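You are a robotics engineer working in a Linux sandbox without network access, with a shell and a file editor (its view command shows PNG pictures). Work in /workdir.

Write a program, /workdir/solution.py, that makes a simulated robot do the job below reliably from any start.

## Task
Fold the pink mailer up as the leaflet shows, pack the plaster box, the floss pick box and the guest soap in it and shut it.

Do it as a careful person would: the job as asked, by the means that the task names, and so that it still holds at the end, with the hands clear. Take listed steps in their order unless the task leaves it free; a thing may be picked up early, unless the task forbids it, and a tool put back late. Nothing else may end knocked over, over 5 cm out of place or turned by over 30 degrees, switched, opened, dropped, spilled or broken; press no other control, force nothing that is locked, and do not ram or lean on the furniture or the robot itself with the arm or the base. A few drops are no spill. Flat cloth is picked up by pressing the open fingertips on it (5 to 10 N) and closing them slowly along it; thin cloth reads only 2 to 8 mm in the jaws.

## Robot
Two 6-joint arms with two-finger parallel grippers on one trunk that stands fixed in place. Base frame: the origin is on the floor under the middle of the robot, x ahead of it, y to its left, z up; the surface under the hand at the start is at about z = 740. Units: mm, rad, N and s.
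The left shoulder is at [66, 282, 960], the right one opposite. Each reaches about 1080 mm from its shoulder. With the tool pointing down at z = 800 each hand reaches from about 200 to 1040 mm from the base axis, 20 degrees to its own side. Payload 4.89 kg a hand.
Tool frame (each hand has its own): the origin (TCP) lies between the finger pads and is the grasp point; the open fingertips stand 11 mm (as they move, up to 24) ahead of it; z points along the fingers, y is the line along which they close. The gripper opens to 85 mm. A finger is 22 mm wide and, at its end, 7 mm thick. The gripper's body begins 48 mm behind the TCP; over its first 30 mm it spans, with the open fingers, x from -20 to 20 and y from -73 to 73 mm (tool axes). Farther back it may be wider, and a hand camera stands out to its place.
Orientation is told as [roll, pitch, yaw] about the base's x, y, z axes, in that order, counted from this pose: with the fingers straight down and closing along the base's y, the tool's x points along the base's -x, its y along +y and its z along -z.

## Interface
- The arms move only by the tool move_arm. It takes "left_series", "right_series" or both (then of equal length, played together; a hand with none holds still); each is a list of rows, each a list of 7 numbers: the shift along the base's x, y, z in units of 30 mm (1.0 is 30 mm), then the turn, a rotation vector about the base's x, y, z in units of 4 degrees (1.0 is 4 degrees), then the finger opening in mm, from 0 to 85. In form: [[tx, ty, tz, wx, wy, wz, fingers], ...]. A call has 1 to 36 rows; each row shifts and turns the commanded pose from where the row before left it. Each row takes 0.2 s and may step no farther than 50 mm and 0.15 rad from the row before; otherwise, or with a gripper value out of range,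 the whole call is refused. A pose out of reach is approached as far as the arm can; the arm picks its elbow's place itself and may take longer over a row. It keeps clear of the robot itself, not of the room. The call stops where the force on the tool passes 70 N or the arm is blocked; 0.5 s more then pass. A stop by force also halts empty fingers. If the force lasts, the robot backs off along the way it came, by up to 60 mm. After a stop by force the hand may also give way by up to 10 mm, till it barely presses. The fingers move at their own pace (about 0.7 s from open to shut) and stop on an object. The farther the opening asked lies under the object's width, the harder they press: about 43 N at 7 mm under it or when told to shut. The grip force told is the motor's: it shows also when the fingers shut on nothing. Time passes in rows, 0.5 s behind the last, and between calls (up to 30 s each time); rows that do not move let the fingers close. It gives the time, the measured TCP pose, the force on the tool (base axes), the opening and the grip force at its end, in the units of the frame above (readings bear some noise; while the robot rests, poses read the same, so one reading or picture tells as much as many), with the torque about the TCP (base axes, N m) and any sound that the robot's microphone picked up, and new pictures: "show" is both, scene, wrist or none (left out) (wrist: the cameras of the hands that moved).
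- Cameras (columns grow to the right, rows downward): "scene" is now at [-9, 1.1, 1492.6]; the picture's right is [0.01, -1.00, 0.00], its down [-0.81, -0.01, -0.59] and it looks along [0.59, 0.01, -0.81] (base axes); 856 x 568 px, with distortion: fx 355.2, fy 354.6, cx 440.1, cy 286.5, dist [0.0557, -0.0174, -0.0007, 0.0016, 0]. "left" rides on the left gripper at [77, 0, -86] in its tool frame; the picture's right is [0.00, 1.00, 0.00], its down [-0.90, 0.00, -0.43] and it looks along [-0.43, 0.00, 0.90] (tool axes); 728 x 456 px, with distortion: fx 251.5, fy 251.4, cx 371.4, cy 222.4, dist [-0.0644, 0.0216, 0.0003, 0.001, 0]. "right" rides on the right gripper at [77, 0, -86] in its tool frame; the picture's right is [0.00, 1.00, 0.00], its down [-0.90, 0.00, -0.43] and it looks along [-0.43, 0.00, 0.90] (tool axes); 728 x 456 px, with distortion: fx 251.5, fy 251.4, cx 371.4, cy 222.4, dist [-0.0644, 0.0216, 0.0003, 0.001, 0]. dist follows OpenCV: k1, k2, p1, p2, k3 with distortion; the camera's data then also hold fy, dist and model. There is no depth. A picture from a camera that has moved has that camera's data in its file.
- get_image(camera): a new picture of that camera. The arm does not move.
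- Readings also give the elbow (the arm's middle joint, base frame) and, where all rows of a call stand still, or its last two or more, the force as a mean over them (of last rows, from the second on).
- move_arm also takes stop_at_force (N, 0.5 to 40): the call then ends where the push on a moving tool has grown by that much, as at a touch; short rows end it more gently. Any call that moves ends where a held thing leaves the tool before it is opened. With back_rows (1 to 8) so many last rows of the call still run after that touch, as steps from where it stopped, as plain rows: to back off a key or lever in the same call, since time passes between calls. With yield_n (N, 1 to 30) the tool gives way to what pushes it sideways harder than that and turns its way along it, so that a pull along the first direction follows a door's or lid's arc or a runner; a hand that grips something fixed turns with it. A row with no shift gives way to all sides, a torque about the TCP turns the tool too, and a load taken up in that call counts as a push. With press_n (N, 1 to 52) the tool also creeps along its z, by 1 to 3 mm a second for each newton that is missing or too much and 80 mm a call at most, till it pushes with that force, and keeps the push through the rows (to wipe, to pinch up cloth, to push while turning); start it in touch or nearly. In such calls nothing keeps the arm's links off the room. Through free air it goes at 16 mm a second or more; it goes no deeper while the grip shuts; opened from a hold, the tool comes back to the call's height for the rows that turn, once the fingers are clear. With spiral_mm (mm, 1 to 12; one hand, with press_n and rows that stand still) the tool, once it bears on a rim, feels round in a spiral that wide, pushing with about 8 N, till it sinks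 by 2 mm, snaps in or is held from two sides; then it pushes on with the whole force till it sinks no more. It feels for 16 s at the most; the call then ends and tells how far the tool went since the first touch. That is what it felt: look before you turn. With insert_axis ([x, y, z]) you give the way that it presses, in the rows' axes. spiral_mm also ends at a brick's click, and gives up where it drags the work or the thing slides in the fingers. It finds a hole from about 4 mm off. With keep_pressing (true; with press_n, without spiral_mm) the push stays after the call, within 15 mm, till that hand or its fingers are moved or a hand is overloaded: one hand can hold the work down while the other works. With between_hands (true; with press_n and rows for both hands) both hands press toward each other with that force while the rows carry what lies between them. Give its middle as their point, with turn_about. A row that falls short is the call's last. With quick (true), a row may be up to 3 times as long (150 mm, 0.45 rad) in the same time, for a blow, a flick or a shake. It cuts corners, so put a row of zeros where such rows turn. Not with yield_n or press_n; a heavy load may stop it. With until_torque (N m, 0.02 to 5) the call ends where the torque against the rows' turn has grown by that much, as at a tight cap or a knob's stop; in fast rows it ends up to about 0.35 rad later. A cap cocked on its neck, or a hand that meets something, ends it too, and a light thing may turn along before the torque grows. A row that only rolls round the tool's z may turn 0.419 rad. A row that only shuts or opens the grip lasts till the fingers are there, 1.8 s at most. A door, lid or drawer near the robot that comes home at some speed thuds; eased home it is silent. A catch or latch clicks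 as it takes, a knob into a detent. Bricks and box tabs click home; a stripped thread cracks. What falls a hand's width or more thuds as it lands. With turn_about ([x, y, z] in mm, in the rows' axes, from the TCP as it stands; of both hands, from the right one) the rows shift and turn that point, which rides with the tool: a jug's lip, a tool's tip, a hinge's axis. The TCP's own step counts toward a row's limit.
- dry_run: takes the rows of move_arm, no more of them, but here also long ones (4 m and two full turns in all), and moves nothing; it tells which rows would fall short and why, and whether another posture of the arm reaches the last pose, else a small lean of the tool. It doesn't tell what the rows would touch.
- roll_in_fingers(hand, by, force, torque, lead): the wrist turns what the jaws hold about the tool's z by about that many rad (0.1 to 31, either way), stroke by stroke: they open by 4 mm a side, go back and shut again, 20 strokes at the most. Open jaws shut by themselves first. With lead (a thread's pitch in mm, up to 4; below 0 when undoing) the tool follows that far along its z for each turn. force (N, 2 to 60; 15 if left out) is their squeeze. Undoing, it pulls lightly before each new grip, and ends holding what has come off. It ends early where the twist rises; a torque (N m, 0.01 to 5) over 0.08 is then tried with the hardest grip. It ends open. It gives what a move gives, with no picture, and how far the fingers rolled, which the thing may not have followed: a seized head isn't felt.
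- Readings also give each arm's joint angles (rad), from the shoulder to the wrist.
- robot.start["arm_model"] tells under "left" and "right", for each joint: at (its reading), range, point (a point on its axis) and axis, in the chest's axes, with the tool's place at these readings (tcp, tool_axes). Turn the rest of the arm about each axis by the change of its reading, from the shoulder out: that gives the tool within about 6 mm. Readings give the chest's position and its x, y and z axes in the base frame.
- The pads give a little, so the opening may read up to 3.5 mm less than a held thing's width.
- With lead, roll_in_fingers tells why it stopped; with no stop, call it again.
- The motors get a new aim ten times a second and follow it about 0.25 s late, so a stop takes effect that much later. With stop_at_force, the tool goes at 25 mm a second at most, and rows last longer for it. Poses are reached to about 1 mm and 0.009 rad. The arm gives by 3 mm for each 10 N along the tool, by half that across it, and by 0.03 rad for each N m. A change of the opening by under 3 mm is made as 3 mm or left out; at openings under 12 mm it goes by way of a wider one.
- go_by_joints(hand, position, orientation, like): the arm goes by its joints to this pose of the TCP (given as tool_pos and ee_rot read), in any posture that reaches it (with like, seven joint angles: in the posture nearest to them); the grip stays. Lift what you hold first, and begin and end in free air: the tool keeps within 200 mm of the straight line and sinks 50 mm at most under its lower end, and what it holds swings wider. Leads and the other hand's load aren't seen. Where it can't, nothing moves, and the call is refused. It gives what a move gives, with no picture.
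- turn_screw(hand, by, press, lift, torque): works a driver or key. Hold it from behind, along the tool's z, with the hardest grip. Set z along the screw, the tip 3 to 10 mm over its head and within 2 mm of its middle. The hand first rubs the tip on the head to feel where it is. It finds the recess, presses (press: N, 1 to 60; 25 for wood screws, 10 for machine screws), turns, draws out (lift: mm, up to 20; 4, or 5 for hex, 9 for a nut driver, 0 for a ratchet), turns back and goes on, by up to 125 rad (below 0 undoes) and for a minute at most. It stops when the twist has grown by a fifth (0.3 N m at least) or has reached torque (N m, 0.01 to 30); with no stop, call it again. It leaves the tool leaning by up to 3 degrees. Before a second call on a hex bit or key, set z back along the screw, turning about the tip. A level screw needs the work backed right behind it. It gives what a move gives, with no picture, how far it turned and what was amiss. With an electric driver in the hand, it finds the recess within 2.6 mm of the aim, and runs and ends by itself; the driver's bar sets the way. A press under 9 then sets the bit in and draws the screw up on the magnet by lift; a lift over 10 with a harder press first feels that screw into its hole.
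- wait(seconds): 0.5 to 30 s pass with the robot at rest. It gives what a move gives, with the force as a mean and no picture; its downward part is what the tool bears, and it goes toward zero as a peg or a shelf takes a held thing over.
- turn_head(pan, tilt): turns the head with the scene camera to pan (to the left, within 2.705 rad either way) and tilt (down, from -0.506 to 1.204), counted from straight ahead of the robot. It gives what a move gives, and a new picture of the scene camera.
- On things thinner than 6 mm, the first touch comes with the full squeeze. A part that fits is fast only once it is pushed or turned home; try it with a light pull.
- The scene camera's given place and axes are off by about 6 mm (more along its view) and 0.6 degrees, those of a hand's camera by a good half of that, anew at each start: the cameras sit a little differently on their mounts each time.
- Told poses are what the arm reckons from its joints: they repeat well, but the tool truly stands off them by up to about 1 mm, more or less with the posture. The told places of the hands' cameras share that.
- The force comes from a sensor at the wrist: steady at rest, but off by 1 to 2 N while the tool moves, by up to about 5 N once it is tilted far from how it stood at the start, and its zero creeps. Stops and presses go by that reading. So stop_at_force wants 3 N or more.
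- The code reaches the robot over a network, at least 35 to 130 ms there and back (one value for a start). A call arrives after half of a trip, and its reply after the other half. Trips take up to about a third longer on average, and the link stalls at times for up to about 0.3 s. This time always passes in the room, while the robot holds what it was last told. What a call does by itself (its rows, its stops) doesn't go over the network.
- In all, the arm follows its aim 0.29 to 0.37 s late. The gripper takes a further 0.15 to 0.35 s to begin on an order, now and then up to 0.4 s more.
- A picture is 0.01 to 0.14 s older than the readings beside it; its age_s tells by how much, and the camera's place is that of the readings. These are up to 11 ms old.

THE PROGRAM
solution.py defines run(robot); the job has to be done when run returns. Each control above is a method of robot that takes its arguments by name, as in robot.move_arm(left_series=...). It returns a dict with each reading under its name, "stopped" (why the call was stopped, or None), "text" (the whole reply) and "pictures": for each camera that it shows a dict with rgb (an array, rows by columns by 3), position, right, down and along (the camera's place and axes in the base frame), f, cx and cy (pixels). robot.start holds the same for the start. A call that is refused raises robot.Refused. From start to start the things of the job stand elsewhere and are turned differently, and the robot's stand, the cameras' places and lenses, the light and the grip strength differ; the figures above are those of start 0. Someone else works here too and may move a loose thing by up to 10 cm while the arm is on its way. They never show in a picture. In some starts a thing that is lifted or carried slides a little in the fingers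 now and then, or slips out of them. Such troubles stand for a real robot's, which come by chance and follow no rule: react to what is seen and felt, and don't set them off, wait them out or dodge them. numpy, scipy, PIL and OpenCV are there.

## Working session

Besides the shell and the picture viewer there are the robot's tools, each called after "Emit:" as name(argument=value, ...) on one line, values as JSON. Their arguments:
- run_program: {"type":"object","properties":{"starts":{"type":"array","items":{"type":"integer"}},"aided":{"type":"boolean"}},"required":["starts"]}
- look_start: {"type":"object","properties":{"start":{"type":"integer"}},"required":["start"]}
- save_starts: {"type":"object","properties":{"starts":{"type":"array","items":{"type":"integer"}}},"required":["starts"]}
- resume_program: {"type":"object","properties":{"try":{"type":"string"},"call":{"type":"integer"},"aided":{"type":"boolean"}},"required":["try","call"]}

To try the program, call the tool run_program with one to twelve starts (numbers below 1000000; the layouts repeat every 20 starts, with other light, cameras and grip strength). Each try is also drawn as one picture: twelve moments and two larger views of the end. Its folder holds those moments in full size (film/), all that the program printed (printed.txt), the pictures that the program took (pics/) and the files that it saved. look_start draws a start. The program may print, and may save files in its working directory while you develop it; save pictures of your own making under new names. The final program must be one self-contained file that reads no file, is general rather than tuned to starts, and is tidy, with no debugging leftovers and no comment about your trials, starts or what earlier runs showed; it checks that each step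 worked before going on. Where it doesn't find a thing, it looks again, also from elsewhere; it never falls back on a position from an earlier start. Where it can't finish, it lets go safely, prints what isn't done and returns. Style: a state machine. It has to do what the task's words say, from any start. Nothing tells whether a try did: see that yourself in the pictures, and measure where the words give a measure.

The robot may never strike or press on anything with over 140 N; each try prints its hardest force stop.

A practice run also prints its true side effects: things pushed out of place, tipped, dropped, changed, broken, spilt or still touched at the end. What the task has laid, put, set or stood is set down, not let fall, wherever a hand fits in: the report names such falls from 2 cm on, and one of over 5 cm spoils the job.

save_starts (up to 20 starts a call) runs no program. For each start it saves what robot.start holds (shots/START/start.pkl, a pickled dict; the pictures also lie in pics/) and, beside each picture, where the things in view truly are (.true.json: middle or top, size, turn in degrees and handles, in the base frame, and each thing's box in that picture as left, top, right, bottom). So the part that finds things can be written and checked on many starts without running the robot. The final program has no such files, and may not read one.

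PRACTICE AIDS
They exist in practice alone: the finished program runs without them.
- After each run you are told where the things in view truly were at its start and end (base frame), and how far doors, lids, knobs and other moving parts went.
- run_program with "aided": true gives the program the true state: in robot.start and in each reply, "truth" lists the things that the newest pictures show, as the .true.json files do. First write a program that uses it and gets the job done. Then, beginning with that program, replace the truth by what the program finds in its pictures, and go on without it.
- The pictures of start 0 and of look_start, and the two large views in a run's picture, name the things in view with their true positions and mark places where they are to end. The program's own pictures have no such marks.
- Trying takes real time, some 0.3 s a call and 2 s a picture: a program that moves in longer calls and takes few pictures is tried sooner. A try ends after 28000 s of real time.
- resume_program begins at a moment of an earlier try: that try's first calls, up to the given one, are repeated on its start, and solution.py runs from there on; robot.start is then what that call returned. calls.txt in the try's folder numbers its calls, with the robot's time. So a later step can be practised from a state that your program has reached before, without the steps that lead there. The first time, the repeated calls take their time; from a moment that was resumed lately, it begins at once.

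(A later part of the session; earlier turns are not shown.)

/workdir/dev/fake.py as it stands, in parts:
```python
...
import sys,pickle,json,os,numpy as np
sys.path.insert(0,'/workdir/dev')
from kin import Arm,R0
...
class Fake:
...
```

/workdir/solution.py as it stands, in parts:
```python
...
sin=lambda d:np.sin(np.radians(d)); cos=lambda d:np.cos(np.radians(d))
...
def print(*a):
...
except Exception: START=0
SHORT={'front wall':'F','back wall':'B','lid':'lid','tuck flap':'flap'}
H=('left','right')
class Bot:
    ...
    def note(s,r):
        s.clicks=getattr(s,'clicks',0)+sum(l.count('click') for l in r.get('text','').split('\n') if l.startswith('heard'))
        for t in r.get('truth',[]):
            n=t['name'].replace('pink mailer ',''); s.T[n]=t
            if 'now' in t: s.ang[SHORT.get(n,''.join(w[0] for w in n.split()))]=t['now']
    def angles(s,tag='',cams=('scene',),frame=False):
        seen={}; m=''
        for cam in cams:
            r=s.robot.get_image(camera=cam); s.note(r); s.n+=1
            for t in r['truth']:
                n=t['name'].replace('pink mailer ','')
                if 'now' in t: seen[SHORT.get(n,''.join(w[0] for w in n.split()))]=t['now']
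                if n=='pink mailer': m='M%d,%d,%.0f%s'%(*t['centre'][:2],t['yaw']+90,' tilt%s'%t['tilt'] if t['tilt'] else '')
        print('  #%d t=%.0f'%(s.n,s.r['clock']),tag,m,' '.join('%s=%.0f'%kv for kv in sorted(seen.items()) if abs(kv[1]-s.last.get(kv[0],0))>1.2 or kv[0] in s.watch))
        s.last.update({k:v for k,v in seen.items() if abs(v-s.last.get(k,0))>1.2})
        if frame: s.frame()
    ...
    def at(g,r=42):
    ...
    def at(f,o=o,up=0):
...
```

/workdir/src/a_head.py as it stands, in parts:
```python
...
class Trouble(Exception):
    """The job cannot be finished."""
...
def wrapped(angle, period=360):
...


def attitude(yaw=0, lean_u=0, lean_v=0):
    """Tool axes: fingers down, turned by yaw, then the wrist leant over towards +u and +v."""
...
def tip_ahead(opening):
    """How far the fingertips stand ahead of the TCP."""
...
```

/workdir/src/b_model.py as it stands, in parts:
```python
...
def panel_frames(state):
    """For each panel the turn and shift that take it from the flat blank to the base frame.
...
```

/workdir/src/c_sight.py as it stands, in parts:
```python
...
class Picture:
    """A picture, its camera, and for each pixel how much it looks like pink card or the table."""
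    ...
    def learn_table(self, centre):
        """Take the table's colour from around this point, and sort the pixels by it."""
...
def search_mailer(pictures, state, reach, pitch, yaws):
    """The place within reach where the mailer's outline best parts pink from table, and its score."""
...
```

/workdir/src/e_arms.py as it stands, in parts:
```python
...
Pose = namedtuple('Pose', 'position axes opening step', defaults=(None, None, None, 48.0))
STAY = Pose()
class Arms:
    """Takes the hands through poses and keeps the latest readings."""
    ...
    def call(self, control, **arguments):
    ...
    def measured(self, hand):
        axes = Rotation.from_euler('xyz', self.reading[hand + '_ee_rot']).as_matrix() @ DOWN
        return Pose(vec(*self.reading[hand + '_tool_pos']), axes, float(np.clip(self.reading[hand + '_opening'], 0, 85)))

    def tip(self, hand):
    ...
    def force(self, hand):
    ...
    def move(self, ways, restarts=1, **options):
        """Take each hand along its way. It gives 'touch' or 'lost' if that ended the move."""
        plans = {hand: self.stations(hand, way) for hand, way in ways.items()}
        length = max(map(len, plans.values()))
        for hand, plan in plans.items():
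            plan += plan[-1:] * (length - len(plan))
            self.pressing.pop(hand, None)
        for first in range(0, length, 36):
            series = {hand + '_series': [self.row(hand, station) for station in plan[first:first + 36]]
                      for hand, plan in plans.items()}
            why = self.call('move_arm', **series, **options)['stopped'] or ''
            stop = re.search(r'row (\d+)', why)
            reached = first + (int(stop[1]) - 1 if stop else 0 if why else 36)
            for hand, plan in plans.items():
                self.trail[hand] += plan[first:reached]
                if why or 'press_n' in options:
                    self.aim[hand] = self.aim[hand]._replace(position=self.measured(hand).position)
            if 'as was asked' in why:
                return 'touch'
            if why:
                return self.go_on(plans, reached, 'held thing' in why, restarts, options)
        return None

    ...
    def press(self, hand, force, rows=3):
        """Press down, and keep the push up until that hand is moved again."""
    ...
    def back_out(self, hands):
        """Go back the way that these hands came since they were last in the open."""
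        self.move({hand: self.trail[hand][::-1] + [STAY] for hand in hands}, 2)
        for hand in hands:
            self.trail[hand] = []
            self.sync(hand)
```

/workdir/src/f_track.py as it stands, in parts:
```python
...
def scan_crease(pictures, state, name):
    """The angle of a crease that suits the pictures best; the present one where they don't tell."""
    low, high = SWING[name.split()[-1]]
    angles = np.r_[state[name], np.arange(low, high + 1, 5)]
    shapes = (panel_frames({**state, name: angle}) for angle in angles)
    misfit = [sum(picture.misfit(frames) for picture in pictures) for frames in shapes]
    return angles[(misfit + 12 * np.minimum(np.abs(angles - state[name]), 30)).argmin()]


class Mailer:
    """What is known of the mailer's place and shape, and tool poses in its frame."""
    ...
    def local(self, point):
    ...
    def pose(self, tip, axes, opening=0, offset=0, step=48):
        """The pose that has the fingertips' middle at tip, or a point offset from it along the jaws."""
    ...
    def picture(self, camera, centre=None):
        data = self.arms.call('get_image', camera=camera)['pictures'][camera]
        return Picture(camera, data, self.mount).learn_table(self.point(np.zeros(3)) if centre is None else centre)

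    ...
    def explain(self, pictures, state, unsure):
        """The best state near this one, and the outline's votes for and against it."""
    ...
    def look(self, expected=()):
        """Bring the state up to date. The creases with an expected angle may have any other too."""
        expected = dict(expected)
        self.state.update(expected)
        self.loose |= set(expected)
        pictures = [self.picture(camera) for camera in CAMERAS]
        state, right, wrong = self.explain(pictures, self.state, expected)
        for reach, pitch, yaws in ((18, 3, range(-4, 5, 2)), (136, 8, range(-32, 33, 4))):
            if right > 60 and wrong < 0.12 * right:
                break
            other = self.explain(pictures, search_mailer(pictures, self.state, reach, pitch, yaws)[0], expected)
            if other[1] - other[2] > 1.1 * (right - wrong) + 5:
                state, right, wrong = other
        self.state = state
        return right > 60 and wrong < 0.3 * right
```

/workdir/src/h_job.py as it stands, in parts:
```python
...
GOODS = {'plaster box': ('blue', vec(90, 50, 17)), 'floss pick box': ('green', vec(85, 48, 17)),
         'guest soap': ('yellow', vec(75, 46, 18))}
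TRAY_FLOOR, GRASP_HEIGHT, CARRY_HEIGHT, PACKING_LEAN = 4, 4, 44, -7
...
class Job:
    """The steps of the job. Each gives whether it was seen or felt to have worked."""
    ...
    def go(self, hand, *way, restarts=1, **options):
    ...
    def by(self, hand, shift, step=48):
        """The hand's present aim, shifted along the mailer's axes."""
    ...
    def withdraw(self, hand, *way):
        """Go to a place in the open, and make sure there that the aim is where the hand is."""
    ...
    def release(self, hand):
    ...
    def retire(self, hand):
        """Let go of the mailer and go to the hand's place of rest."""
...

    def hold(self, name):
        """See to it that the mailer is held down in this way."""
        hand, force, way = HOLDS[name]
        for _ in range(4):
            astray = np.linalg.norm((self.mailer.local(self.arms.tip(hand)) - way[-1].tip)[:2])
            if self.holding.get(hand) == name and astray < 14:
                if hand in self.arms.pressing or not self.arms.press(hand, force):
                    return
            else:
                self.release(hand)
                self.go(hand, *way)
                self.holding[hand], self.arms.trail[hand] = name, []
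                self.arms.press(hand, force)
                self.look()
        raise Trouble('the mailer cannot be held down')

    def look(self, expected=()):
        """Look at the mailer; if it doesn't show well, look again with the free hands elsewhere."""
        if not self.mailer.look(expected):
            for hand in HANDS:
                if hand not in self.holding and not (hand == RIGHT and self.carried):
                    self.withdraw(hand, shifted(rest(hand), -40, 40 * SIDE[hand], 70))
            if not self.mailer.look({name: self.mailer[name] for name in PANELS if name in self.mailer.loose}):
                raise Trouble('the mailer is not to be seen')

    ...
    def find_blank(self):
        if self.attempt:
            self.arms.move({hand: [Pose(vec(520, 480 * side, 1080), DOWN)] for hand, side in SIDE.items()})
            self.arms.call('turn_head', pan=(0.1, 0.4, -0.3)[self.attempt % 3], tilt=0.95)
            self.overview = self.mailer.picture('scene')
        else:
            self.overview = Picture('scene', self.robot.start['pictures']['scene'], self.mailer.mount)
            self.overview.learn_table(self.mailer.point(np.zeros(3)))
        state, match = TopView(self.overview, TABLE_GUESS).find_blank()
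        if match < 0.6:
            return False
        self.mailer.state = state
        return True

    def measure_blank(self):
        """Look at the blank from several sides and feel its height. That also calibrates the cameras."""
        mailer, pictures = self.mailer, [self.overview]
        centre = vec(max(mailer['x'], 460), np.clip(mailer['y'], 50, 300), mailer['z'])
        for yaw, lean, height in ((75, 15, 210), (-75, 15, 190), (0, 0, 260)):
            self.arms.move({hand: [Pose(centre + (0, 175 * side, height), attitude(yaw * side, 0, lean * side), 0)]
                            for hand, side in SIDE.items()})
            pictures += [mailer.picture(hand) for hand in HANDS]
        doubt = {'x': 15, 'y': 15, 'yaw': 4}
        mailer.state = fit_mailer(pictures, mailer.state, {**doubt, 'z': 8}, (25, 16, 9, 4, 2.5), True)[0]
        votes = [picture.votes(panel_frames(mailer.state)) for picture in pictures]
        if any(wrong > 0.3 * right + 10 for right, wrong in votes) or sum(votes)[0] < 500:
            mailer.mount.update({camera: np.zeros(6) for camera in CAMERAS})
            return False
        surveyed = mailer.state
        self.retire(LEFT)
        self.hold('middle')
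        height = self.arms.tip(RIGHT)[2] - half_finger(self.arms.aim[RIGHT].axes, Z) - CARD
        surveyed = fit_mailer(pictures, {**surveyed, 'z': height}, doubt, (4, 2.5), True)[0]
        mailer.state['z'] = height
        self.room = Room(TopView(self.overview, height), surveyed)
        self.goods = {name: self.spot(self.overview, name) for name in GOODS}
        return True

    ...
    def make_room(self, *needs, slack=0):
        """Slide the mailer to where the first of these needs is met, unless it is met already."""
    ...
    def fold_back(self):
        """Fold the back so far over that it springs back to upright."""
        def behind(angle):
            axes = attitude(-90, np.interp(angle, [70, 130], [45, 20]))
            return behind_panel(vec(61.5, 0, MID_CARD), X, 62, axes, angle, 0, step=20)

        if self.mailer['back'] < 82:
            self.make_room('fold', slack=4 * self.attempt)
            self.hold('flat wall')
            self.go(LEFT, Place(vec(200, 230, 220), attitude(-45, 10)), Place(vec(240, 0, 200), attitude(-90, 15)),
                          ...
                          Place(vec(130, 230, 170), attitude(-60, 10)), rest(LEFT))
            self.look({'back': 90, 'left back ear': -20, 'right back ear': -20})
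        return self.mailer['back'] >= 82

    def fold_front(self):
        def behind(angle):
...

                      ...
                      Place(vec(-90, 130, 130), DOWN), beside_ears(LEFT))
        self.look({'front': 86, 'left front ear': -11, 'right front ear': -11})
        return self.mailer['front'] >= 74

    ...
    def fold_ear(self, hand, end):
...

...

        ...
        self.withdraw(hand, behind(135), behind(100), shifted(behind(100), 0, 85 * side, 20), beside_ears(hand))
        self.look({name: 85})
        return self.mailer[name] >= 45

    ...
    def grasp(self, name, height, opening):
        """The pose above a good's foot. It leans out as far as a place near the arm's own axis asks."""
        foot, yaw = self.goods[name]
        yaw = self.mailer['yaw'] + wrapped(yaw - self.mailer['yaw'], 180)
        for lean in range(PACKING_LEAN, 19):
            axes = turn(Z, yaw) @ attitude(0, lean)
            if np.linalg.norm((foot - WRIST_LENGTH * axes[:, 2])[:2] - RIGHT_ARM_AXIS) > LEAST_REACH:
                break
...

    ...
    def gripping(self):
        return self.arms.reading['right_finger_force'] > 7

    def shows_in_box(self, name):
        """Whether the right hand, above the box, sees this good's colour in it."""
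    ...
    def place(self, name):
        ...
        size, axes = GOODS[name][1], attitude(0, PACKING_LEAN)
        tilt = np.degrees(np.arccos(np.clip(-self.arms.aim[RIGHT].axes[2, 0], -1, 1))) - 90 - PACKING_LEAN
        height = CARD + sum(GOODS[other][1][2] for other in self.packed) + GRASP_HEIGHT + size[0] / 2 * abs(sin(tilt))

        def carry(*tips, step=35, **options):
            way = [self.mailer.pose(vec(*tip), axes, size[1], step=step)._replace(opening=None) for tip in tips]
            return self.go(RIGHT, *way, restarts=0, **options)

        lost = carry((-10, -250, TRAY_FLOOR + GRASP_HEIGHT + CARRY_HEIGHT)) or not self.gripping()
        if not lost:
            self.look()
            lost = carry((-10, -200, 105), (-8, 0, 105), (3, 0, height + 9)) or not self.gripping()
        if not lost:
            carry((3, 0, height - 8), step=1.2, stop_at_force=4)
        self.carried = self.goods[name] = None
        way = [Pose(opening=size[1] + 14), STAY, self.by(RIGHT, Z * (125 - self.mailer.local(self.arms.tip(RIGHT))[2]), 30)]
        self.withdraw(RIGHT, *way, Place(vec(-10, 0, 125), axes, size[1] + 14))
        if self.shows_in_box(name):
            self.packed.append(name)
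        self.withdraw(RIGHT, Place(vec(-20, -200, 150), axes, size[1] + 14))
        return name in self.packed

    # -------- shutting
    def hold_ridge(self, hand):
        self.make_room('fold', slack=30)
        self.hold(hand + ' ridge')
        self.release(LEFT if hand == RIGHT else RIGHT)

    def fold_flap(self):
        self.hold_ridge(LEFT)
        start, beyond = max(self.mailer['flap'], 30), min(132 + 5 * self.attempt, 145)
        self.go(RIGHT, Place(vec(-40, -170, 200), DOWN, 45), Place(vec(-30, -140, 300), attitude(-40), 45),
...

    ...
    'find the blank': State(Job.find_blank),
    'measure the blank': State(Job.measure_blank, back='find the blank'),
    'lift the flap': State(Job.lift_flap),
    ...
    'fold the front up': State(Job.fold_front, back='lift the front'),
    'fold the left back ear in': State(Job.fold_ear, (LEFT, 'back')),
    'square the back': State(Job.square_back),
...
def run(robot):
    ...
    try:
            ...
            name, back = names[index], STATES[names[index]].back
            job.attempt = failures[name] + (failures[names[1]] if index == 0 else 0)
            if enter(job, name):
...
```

```bash
cd /workdir && python3 - <<'E'
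def sub(f,a,b,n=1):
    s=open(f).read(); assert s.count(a)>=1,(f,a); open(f,'w').write(s.replace(a,b) if n==0 else s.replace(a,b,n))
J='src/h_job.py'
sub(J,'''        tilt = np.degrees(np.arccos(np.clip(-self.arms.aim[RIGHT].axes[2, 0], -1, 1))) - 90 - PACKING_LEAN
''','''        tilt = np.degrees(np.arcsin(self.arms.aim[RIGHT].axes[2, 0])) - PACKING_LEAN
''')
sub(J,'''        def carry(*tips, step=35, **options):
            way = [self.mailer.pose(vec(*tip), axes, size[1], step=step)._replace(opening=None) for tip in tips]
            return self.go(RIGHT, *way, restarts=0, **options)

        lost = carry((-10, -250, TRAY_FLOOR + GRASP_HEIGHT + CARRY_HEIGHT)) or not self.gripping()
        if not lost:
            self.look()
            lost = carry((-10, -200, 105), (-8, 0, 105), (3, 0, height + 9)) or not self.gripping()
        if not lost:
            carry((3, 0, height - 8), step=1.2, stop_at_force=4)
        self.carried = self.goods[name] = None
        way = [Pose(opening=size[1] + 14), STAY, self.by(RIGHT, Z * (125 - self.mailer.local(self.arms.tip(RIGHT))[2]), 30)]
        self.withdraw(RIGHT, *way, Place(vec(-10, 0, 125), axes, size[1] + 14))
        if self.shows_in_box(name):
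            self.packed.append(name)
        self.withdraw(RIGHT, Place(vec(-20, -200, 150), axes, size[1] + 14))
        return name in self.packed
''','''        def at(u, v, w, step=35):
            return self.mailer.pose(vec(u, v, w), axes, size[1], step=step)._replace(opening=None)

        def carry(*way):
            return not self.go(RIGHT, *way, restarts=0) and self.gripping()

        if carry(at(-10, -250, TRAY_FLOOR + GRASP_HEIGHT + CARRY_HEIGHT)):
            self.look()
            if carry(at(-10, -200, 105), at(-8, 0, 105), at(3, 0, height + 22)):
                self.go(RIGHT, at(3, 0, height + 7, 4), at(3, 0, height - 8, 1.2), restarts=0, stop_at_force=4)
        self.carried = self.goods[name] = None
        _, v, w = self.mailer.local(self.arms.tip(RIGHT))
        self.withdraw(RIGHT, Pose(opening=size[1] + 14), STAY, self.by(RIGHT, vec(-10, 0, 125 - w), 30))
        if v > -200:
            self.go(RIGHT, at(-10, 0, 125))
            if self.shows_in_box(name):
                self.packed.append(name)
            self.withdraw(RIGHT, at(-20, -200, 150, 48))
        return name in self.packed
''')
sub(J,'''        foot, yaw = self.goods[name]
        yaw = self.mailer['yaw'] + wrapped(yaw - self.mailer['yaw'], 180)
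        for lean''','''        foot, yaw = self.goods[name]
        present = np.degrees(np.arctan2(*-self.arms.aim[RIGHT].axes[1::-1, 0]))
        middle = np.clip(present, -15, 30)
        yaw = middle + wrapped(yaw - middle, 180)
        for lean''')
sub(J,'''        self.make_room('fold', slack=30)
        self.hold(hand + ' ridge')''','''        self.hold(hand + ' ridge')''')
sub(J,'''        self.hold_ridge(LEFT)
        start, beyond''','''        if self.mailer['flap'] < 40:
            self.make_room('fold', slack=30)
        self.hold_ridge(LEFT)
        start, beyond''')
sub(J,'''        hand, force, way = HOLDS[name]
''','''        hand, force, way = HOLDS[name]
''')
sub(J,'''                self.arms.press(hand, force)
                self.look()
''','''                self.arms.press(hand, force)
                self.look({'front': 90} if name == 'front' else ())
''')
sub(J,'''    def hold(self, name):''','''    def stand_aside(self):
        """Put the left hand where it sees the mailer and is not in the way when that is slid."""
        self.release(LEFT)
        place = vec(500, max(self.mailer['y'], 300) + 230, self.mailer['z'] + 200)
        if np.linalg.norm(place - self.arms.aim[LEFT].position) > 25:
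            self.withdraw(LEFT, Pose(place, attitude(0, 0, 30), 0))

    def hold(self, name):''')
sub(J,'''        surveyed = mailer.state
        self.retire(LEFT)''','''        surveyed = mailer.state
        self.stand_aside()''')
sub(J,'''            self.retire(LEFT)
            self.hold('middle')''','''            self.stand_aside()
            self.hold('middle')''')
sub(J,'''        if self.attempt:
            self.arms.move({hand: [Pose(vec(520, 480 * side, 1080), DOWN)] for hand, side in SIDE.items()})
            self.arms.call('turn_head', pan=(0.1, 0.4, -0.3)[self.attempt % 3], tilt=0.95)''','''        if self.overview:
            self.arms.move({hand: [Pose(vec(560, 480 * side, 1060), DOWN)] for hand, side in SIDE.items()})
            self.arms.call('turn_head', pan=(0.1, 0.4, -0.3)[self.attempt % 3], tilt=0.95)''')
sub(J,"failures[name] + (failures[names[1]] if index == 0 else 0)","failures[name]")
sub(J,"        self.look({name: 85})\n","        self.look({'back': self.mailer['back'], name: 85})\n")
sub('src/e_arms.py','''        self.move({hand: self.trail[hand][::-1] + [STAY] for hand in hands}, 2)
''','''        self.move({hand: [pose._replace(position=pose.position + 2 * Z) for pose in self.trail[hand][::-1]] + [STAY]
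                   for hand in hands}, 2)
''')
sub('src/f_track.py','''    angles = np.r_[state[name], np.arange(low, high + 1, 5)]
    shapes = (panel_frames({**state, name: angle}) for angle in angles)
    misfit = [sum(picture.misfit(frames) for picture in pictures) for frames in shapes]
    return angles[(misfit + 12 * np.minimum(np.abs(angles - state[name]), 30)).argmin()]
''','''
    def cost(angle):
        frames = panel_frames({**state, name: angle})
        return sum(picture.misfit(frames) for picture in pictures) + 12 * min(abs(angle - state[name]), 30)

    coarse = min((state[name], *range(low, high + 1, 7)), key=cost)
    return min(coarse + vec(0, -4, -2, 2, 4), key=cost)
''')
sub('src/f_track.py','''        state, right, wrong = self.explain(pictures, self.state, expected)
        for reach, pitch, yaws in ((18, 3, range(-4, 5, 2)), (136, 8, range(-32, 33, 4))):
            if right > 60 and wrong < 0.12 * right:
                break
            other = self.explain(pictures, search_mailer(pictures, self.state, reach, pitch, yaws)[0], expected)
''','''        state, right, wrong = self.explain(pictures, self.state, expected)
        unsure = [name for name in PANELS if name in expected or name in self.loose & {'back', 'lid', 'flap'}]
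        for reach, pitch, yaws in ((0, 1, [0]), (18, 3, range(-4, 5, 2)), (136, 8, range(-32, 33, 4))):
            if right > 60 and wrong < 0.12 * right:
                break
            other = self.explain(pictures, search_mailer(pictures, self.state, reach, pitch, yaws)[0], unsure)
''')
E
cat > dev/hook.py <<'E'


# ================================================================ development hook
import os, pickle, time, traceback
np.set_printoptions(precision=1, suppress=True, linewidth=220)
_LOG, _VERB = open('log.txt', 'w'), open('verbose.txt', 'w')
_D = dict(n=0, truth={}, fresh={}, looks=[], spots=[], job=None, pics=[], t=0)
_NAME = {'back wall': 'back', 'front wall': 'front', 'lid': 'lid', 'tuck flap': 'flap'}
for _h in HANDS:
    for _a, _b in {'back ear': 'back ear', 'front ear': 'front ear', 'lid wing': 'wing', 'outer wall': 'wall', 'wall top': 'ridge', 'inner wall': 'lining'}.items():
        _NAME[_h + ' ' + _a] = _h + ' ' + _b
_short = lambda k: ''.join(w[0] for w in k.split()[:-1]) + k.split()[-1][:2] if ' ' in k else k
def _log(*a, verbose=False):
    s = ' '.join(str(x) for x in a) + '\n'
    for f in (_VERB,) if verbose else (_LOG, _VERB):
        f.write(s); f.flush()
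def _note(r):
    for t in r.get('truth', []) or []:
        n = t['name'].replace('pink mailer ', '')
        new = {_NAME[n]: t['now']} if n in _NAME and 'now' in t else {}
        if n == 'pink mailer': new = dict(x=t['centre'][0], y=t['centre'][1], yaw=wrapped(t['yaw'] + 90), tilt=t['tilt'])
        if n in GOODS: new = {n: (t['centre'], t['yaw'], t['tilt'])}
        _D['truth'].update(new); _D['fresh'].update(new)
_call = Arms.call
def _call2(self, control, **k):
    _D['n'] += 1
    r = _call(self, control, **k); _D['t'] = r['clock']
    if control == 'get_image':
        _note(r); _D['pics'].append((_D['n'], k['camera']))
    elif _D['job']:
        m = _D['job'].mailer; hands = [h for h in HANDS if h + '_series' in k] or HANDS
        extra = [l for l in r['text'].split('\n')[1:] if l and not l.startswith(('left', 'right', 'chest', 'head', 'stop', 'clock'))]
        why = r['stopped'] or ''
        off = max(np.linalg.norm(self.measured(h).position - self.aim[h].position) for h in hands)
        odd = bool(extra) or (why and 'as was asked' not in why) or (off > 12 and not why and 'press_n' not in k and control == 'move_arm')
        _log('    %d t=%.0f' % (_D['n'], r['clock']), control[0] + str(len(k.get(hands[0] + '_series', ''))), ','.join(x[:5] for x in k if 'series' not in x),
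             ' | '.join('%s%s e%s F%s o%.1f/%.0f' % (h[0], m.local(self.tip(h)), (self.measured(h).position - self.aim[h].position) @ m.axes(), self.force(h) @ m.axes(), r[h + '_opening'], r[h + '_finger_force']) for h in hands),
             why[8:100].replace('the force on the tool ', '').split(';')[0].split('(the')[0], str(extra)[:250] if extra else '', verbose=not odd)
    return r
Arms.call = _call2
_explain = Mailer.explain
def _explain2(self, *a):
    out = _explain(self, *a); _D['votes'].append('%d/%d' % out[1:]); return out
Mailer.explain = _explain2
_look = Mailer.look
def _look2(self, expected=()):
    prior = dict(state=dict(self.state), loose=set(self.loose), mount={k: v.copy() for k, v in self.mount.items()}, expected=dict(expected))
    _D.update(fresh={}, votes=[], pics=[]); t0 = time.process_time()
    ok = _look(self, expected); T, s = _D['fresh'], self.state
    _D['looks'].append(dict(prior, pics=_D['pics'], result=dict(s), fresh=dict(T), truth=dict(_D['truth']), name=_D['state']))
    pickle.dump(dict(looks=_D['looks'], spots=_D['spots']), open('looks.pkl', 'wb'))
    out = '  #%d M%.0f,%.0f,%.1f' % (_D['n'], s['x'], s['y'], s['yaw']); fix = []
    if 'x' in T:
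        e = vec(s['x'] - T['x'], s['y'] - T['y'], wrapped(s['yaw'] - T['yaw'])); out += ' e%s' % e + (' tilt%s' % T['tilt'] if T['tilt'] else '')
        if np.hypot(*e[:2]) > 4.5 or abs(e[2]) > 2: s.update(x=T['x'], y=T['y'], yaw=T['yaw']); fix.append('pose')
    for k in PANELS:
        if k != 'floor' and (k in prior['expected'] or (k in T and abs(s[k] - T[k]) > 5)):
            out += ' %s=%.0f' % (_short(k), s[k]) + ('(%.0f)' % T[k] if k in T else '')
            if k in T and abs(s[k] - T[k]) > (5 if k == 'back' else 14) and k in self.loose: s[k] = T[k]; fix.append(_short(k))
    _log(out, ' '.join(_D['votes']), '%.1fs' % (time.process_time() - t0), '' if ok else 'UNSEEN', 'FIX ' + ','.join(fix) if fix else '')
    return ok or bool(_D['truth'])
Mailer.look = _look2
_spot = Job.spot
def _spot2(self, picture, name, guess=None):
    out = _spot(self, picture, name, guess); T = _D['truth'].get(name)
    _D['spots'].append(dict(pic=_D['pics'][-1:] if picture is not self.overview else [(0, 'scene')], name=name, guess=guess, out=out, truth=T, z=self.mailer['z'], mount={k: v.copy() for k, v in self.mailer.mount.items()}))
    line = '  #%d %s %s %s' % (_D['n'], picture.camera, name[:5], (out[0][:2], round(out[1])) if out else None)
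    if T:
        e = vec(*(out[0][:2] - T[0][:2]), wrapped(out[1] - T[1], 180)) if out else None; line += ' e%s' % e
        if picture.camera != 'scene' and guess and (e is None or np.hypot(*e[:2]) > 6 or abs(e[2]) > 6):
            out = (vec(*T[0][:2], self.mailer['z'] + 4), T[1]); line += ' FIX %s' % (T,)
    _log(line.replace('array', '')); return out
Job.spot = _spot2
_shows = Job.shows_in_box
def _shows2(self, name):
    _D['fresh'] = {}; out = _shows(self, name); T = _D['fresh'].get(name)
    if T:
        p = self.mailer.local(vec(*T[0])); inside = abs(p[0]) < 60 and abs(p[1]) < 90
        _log('  #%d in box' % _D['n'], out, p, wrapped(T[1] - self.mailer['yaw'], 180).round(), 'tilt', T[2], '' if inside == out else 'FIX'); return inside
    _log('  #%d in box' % _D['n'], out); return out
Job.shows_in_box = _shows2
_enter = enter
def enter(job, name):
    _D['job'], _D['state'] = job, name
    _log('%s%s t=%.0f' % (name, ' (again %d)' % job.attempt if job.attempt else '', _D['t']))
    ok = _enter(job, name)
    if name == 'measure the blank': _log('  z %.1f' % job.mailer['z'], job.mailer.mount)
    if not ok: _log('  FAILED')
    if _D['t'] > _LIMIT: raise Trouble('time')
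    return ok
_LIMIT = 680
_run = run
def run(robot):
    _note(robot.start)
    try: _run(robot)
    except Exception: _log(traceback.format_exc())
    _log('end t=%.0f' % _D['t'])
E
cat > dev/build.sh <<'E'
#!/bin/bash
# build.sh [hook]
cd /workdir; cat src/*.py > solution.py; [ "$1" = hook ] && cat dev/hook.py >> solution.py; python3 -m py_compile solution.py; rm -rf __pycache__; wc -l solution.py
E
chmod +x dev/build.sh
cat > dev/fake2.py <<'E'
"""offline flow, reach and clearance check: python3 dev/fake2.py layout [v]"""
import sys,os,glob,json,io,contextlib
sys.path.insert(0,'/workdir/dev')
from fake import Fake
n=int(sys.argv[1]); verbose=len(sys.argv)>2
exec(''.join(open(f).read() for f in sorted(glob.glob('/workdir/src/*.py'))))
np.set_printoptions(precision=0,suppress=True,linewidth=200)
import cv2
def gripper(p,R,o):
    pts=[];t=tip_ahead(o)
    for d,xh,yh in((0,11,7),(20,11,10),(38,11,20),(51,19.5,32),(70,19.5,48),(87,19.5,61)):
        y=yh+o/2*max(0.15,1-d/87)
        for sy in(-1,1):
            for sx in(-1,1): pts+=[(sx*xh,sy*y,t-d)]+([(sx*xh,sy*o/2,t-d)] if d<45 else [])
    nf=len([q for q in pts if q[2]>t-45])
    for d in(52,80,110,140,170,200,240):
        pts+=[(41*cos(a),41*sin(a),-d) for a in range(0,360,30)]
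    pts+=[(77+a,b,-95+c) for a in(-20,20) for b in(-21,0,21) for c in(-18,18)]
    pts=np.array(pts); return p+pts@R.T,pts[:,2]>t-45
def clearance(P,state):
    best=(1e9,'')
    for name,(axes,shift) in panel_frames(state).items():
        q=(P-shift)@axes; poly=np.float32(PANELS[name][3])
        for a in q[np.abs(q[:,2])<30]:
            d=max(-cv2.pointPolygonTest(poly,(float(a[0]),float(a[1])),True),0)
            best=min(best,(np.hypot(d,a[2]-1.5),name))
    return best
class F2(Fake):
    def reply(s,stopped=None):
        r=Fake.reply(s,stopped); r['right_finger_force']=20
        if s.click: r['text']='heard: click, click'; s.click=False
        for h in HANDS:
            if s.o[h]==0 and cur[0].startswith('roll '+'the '+h): r[h+'_opening']=9.3
        return r
    click=False
    def move_arm(s,**k):
        i=len(s.trace); buf=io.StringIO()
        if k.get('press_n')==52 and 'lock' in cur[0]: s.click=True
        with contextlib.redirect_stdout(buf): r=Fake.move_arm(s,**k)
        if k.get('press_n')==12 and 'measure' in cur[0]: s.p[RIGHT][2]=744.53+tip_ahead(76)*cos(8); r=s.reply()
        if buf.getvalue(): print('  ',cur[0],buf.getvalue()[:170].strip())
        if verbose:
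            for h in HANDS:
                if h+'_series' in k:
                    out=''
                    for j,tr in enumerate(s.trace[i:]):
                        P,fing=gripper(*tr[h][:3]); a=clearance(P[fing],job[0].mailer.state); b=clearance(P[~fing],job[0].mailer.state)
                        out+='B' if b[0]<8 else 'f' if a[0]<6 else '.'
                    print('%-28s'%cur[0],h[0],out,job[0].mailer.local(job[0].arms.tip(h)))
        return r
cur=[''];job=[None]
f=F2(n); T={t['name']:t for t in f.truth}; m=T['pink mailer']
def look(self,expected=()):
    self.state.update(expected); self.loose|=set(expected)
    if 'left back ear in' in cur[0]: self.state['back']=78
    return True
Mailer.look=look
Mailer.picture=lambda self,c,centre=None:job[0].overview
_fit=fit_mailer
def fit_mailer(p,s,*a):
    st={**s,'x':m['centre'][0],'y':m['centre'][1],'yaw':m['yaw']+90}
    return _fit([Picture(k,v,job[0].mailer.mount).learn_table(vec(550,100,740)) for k,v in f.start['pictures'].items()],st,dict(x=.5,y=.5,yaw=.3),(25,16,9,4,2.5),True)
Picture.votes=lambda s,fr:vec(500,0)
Job.spot=lambda s,p,name,guess=None:(vec(*T[name]['centre'][:2],744),T[name]['yaw'])
Job.shows_in_box=lambda s,n:True
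_enter=enter
def enter(j,name):
    job[0]=j; cur[0]=name; return _enter(j,name)
run(f); print(n,'calls',f.n,'time',round(f.t))
E
dev/build.sh hook; python3 dev/fake2.py 0 v
```

```text
1543 solution.py
measure the blank            l ......... [ 50. -18. 317.]
measure the blank            r ......... [  71. -549.  230.]
measure the blank            l .................. [  0. 145. 187.]
measure the blank            r .................. [   0. -193.  187.]
measure the blank            l ......... [  0. 145. 167.]
measure the blank            r ......... [   0. -193.  167.]
measure the blank            l .... [ -9. 164. 236.]
measure the blank            r ........... [ -11. -186.  236.]
measure the blank            r ... [ 0.  0. 12.]
lift the flap                r ffffffff [46. 81.  5.]
lift the flap                r ... [0. 0. 5.]
lift the flap                r ..... [  0.   0. 120.]
lift the flap                r ........f [ -35. -170.  150.]
lift the flap                r fff [ 30. -45.  10.]
lift the flap                l ............. [ 40. 299. 179.]
lift the flap                l ...... [346. -35.   4.]
lift the flap                l ..fffffff [346. -35.  -0.]
lift the flap                l f............... [338. -35.   0.]
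lift the flap                l ...... [303. -35.  61.]
lift the flap                l ....... [346. -35. 120.]
lift the front if it lies handy l ..... [150. 200. 150.]
lift the front if it lies handy l ........ [-60. 170. 130.]
lift the front if it lies handy l ...... [-156.  -35.    4.]
lift the front if it lies handy l ..fffffff [-156.  -35.   -0.]
lift the front if it lies handy l fff [-148.  -35.    0.]
lift the front if it lies handy l fff [-146.  -35.    0.]
lift the front if it lies handy l fff [-144.  -35.    0.]
lift the front if it lies handy l fff [-143.  -35.    0.]
lift the front if it lies handy l fff [-141.  -35.    0.]
lift the front if it lies handy l fff [-139.  -35.    0.]
lift the front if it lies handy l f............. [-138.  -35.    0.]
lift the front if it lies handy l ...... [-109.  -35.   61.]
lift the front if it lies handy l ......... [-156.  -35.  120.]
raise the back               r ... [ 30. -45.  10.]
raise the back               r ... [ 30. -45. 120.]
raise the back               r .....f [  10. -150.  130.]
raise the back               r fff [   0. -160.   11.]
raise the back               l .............fff.................. [ 20. 220. 170.]
raise the back               l ..................... [-100.  -60.  170.]
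fold the back up             l ..................BBBBBBBBBBBB...... [ 20. 220. 170.]
fold the back up             l .. [13.  0. 27.]
fold the back up             l ..BBBBBBBBBff........... [11.  0. 24.]
fold the front up            l .............f.f................ [ 20. 220. 170.]
fold the front up            l ......................... [-19. -70.  32.]
fold the left back ear in    r ... [   0. -160.   11.]
fold the left back ear in    r . [   0. -160.  120.]
fold the left back ear in    r ...............fffff [   0. -170.  120.]
fold the left back ear in    r fff [-62. -60.  45.]
fold the left back ear in    l ....fBff.............. [  0. 225.  50.]
fold the left back ear in    l ...... [40. 58. 20.]
square the back              l ..............fBBBB [  0. 225.  50.]
square the back              l Bf........... [64. 69. 52.]
fold the left front ear in   l .....ffff.......BBBBBB [  0. 225.  50.]
fold the left front ear in   l B..... [-40.  58.  20.]
lift the left lining         l ................ [  0. 225.  50.]
lift the left lining         l ...... [  0. 271.   4.]
lift the left lining         l ..fffffff [  0. 271.  -0.]
lift the left lining         l f.............. [  0. 262.   0.]
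lift the left lining         l ...... [  0. 229.  65.]
roll the left wall           l ...........f....... [  0. 271. 120.]
roll the left wall           l ..........ffffffffffff [-18. 137. 119.]
lock the left wall           l fffff [-18.  96.  17.]
lock the left wall           l ffff [-18.  96.  17.]
lock the left wall           l fff [-18.  96.  17.]
fold the right back ear in   l fff [-18.  96.  18.]
fold the right back ear in   r ..... [-62. -60.  45.]
fold the right back ear in   r ........... [-62. -60. 123.]
fold the right back ear in   r ..................ffff..B.....BBBBB [ -20. -200.  120.]
fold the right back ear in   r ...... [ 40. -58.  20.]
fold the right front ear in  r .....ffff.......BBBBBB [  -0. -225.   50.]
fold the right front ear in  r B..... [-40. -58.  20.]
lift the right lining        r ................ [  -0. -225.   50.]
lift the right lining        r ...... [   0. -271.    4.]
lift the right lining        r ..fffffff [   0. -271.   -0.]
lift the right lining        r f.............. [   0. -262.    0.]
lift the right lining        r ...... [   0. -229.   65.]
roll the right wall          r ...........f....... [   0. -271.  120.]
roll the right wall          r ..........ffffffffffff [ -18. -137.  119.]
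lock the right wall          r fffff [-18. -96.  17.]
lock the right wall          r ffff [-18. -96.  17.]
pick the plaster box         l ...... [-18.  96.  18.]
pick the plaster box         l .... [-18.  96. 122.]
pick the plaster box         r ...... [-18. -96.  17.]
pick the plaster box         r .... [-18. -96. 123.]
pick the plaster box         l .. [-30. 190. 150.]
pick the plaster box         r ...... [ -30. -190.  150.]
pick the plaster box         r .. [ 132. -362.  128.]
pick the plaster box         r ... [ 132. -362.   46.]
pick the plaster box         r .... [ 132. -362.   27.]
pick the plaster box         r . [ 132. -362.  107.]
pick the plaster box         r .. [ 132. -362.  128.]
pick the plaster box         r ... [ 132. -362.   46.]
pick the plaster box         r .... [ 132. -362.   27.]
pick the plaster box         r . [ 132. -362.  107.]
pick the plaster box         r .. [ 132. -362.  128.]
pick the plaster box         r ... [ 132. -362.   46.]
pick the plaster box         r .... [ 132. -362.   27.]
pick the plaster box         r . [ 132. -362.  107.]
pick the plaster box         r .. [ 132. -362.  128.]
pick the plaster box         r ... [ 132. -362.   46.]
pick the plaster box         r .... [ 132. -362.   27.]
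pick the plaster box         r . [ 132. -362.  107.]
pick the plaster box         r .. [ 132. -362.  128.]
pick the plaster box         r ... [ 132. -362.   46.]
pick the plaster box         r .... [ 132. -362.   27.]
pick the plaster box         r . [ 132. -362.  107.]
pick the plaster box         r .. [ 132. -362.  128.]
pick the plaster box         r ... [ 132. -362.   46.]
pick the plaster box         r .... [ 132. -362.   27.]
Stopped: it failed 6 times to pick the plaster box. Not done: pick the plaster box, pack the plaster box, pick the floss pick box, pack the floss pick box, pick the guest soap, pack the guest soap, fold the flap, fold the right wing, fold the left wing, shut the lid, stand clear.
0 calls 109 time 260
```

```bash
cd /workdir && sed -i "s/        if k.get('press_n')==52 and/        if k.get('stop_at_force')==6: del k['stop_at_force']\n        if k.get('press_n')==52 and/" dev/fake2.py && python3 dev/fake2.py 0 v | sed -n '/pick the plaster/,$p' | awk '!/floss|guest/' ; nproc; for s in $(seq 0 19); do python3 dev/fake2.py $s > /tmp/fk$s.txt 2>&1 & if (( s % 4 == 3 )); then wait; fi; done; wait; for s in $(seq 0 19); do cut -c1-210 /tmp/fk$s.txt | grep -v "is folded"; done
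```

```text
pick the plaster box         l ...... [-18.  96.  18.]
pick the plaster box         l .... [-18.  96. 122.]
pick the plaster box         r ...... [-18. -96.  17.]
pick the plaster box         r .... [-18. -96. 123.]
pick the plaster box         l .. [-30. 190. 150.]
pick the plaster box         r ...... [ -30. -190.  150.]
pick the plaster box         r .. [ 132. -362.  128.]
pick the plaster box         r ...... [ 132. -362.   46.]
pick the plaster box         r .. [ 132. -362.   12.]
pick the plaster box         r ... [ 132. -362.    8.]
pack the plaster box         r ...... [ 132. -362.   52.]
pack the plaster box         r ............ [ -10. -250.   52.]
pack the plaster box         r ........ [ 3.  0. 29.]
pack the plaster box         r ...... [3. 0. 9.]
pack the plaster box         r . [ -7.   0. 128.]
pack the plaster box         r ..... [-10.   0. 128.]
fold the flap                l ................ [ 20. 220. 170.]
fold the flap                l ... [-18. 105.  82.]
fold the flap                r ................fffff..........BB [ -20. -200.  153.]
fold the flap                r ........... [ 10. -30. 160.]
fold the right wing          r .........ff......BBBBfBB [  45. -215.  230.]
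fold the right wing          r BB........ [ 59. -43. 122.]
fold the left wing           r ......................... [  45. -215.  230.]
fold the left wing           r ... [ -18. -105.   82.]
fold the left wing           l . [-18. 105.  82.]
fold the left wing           l ............ [-18. 105. 120.]
fold the left wing           l ...................ff......BBBBfBB [-30. 220. 150.]
fold the left wing           l BB........ [ 59.  43. 122.]
shut the lid                 l ..................f.fffffffBBBB.BB.. [ 45. 215. 230.]
shut the lid                 l . [-20.  15.  96.]
shut the lid                 l .................. [-20.  15.  96.]
shut the lid                 l .......... [-78.  15.  59.]
stand clear                  l ........... [-60. 200. 190.]
stand clear                  r . [ -18. -105.   82.]
stand clear                  r ............ [ -18. -105.  120.]
stand clear                  r .. [ -30. -220.  150.]
The mailer is folded, packed and shut.
0 calls 139 time 357
2
0 calls 139 time 357
1 calls 149 time 379
2 calls 139 time 359
3 calls 139 time 360
4 calls 139 time 356
5 calls 149 time 376
6 calls 139 time 363
7 calls 149 time 374
8 calls 149 time 381
9 calls 139 time 359
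10 calls 149 time 378
11 calls 153 time 380
12 calls 139 time 365
13 calls 153 time 379
14 calls 159 time 393
15 calls 139 time 360
16 calls 139 time 359
17 calls 152 time 381
18 calls 139 time 360
19 calls 139 time 361
```

```bash
cd /workdir && ls && wc -l src/*.py dev/*.py solution.py && cat dev/build.sh && cat dev/last.sh
```

```text
dev
pics
runs
shots
solution.py
src
start0
    65 src/a_head.py
    74 src/b_model.py
   313 src/c_sight.py
    80 src/d_room.py
   108 src/e_arms.py
    78 src/f_track.py
   127 src/g_ways.py
   601 src/h_job.py
    30 dev/clear.py
    75 dev/e13.py
   107 dev/e14.py
   146 dev/e15.py
   148 dev/e16.py
    58 dev/fake.py
    70 dev/fake2.py
    97 dev/hook.py
    38 dev/kin.py
    26 dev/lib0.py
    61 dev/lib1.py
   114 dev/lib2.py
   125 dev/lib3.py
   151 dev/lib4.py
    23 dev/model.py
    15 dev/mont.py
    20 dev/vis.py
  1543 solution.py
  4293 total
#!/bin/bash
# build.sh [hook]
cd /workdir; cat src/*.py > solution.py; [ "$1" = hook ] && cat dev/hook.py >> solution.py; python3 -m py_compile solution.py; rm -rf __pycache__; wc -l solution.py
#!/bin/bash
# last.sh [n] : logs of the last n runs
for d in $(ls -d /workdir/runs/* | tail -${1:-1}); do echo "== $d $(stat -c %y $d/solution.py | cut -c12-19) - $(stat -c %y $d/log.txt | cut -c12-19)"; cat $d/log.txt; done; date +%T
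```

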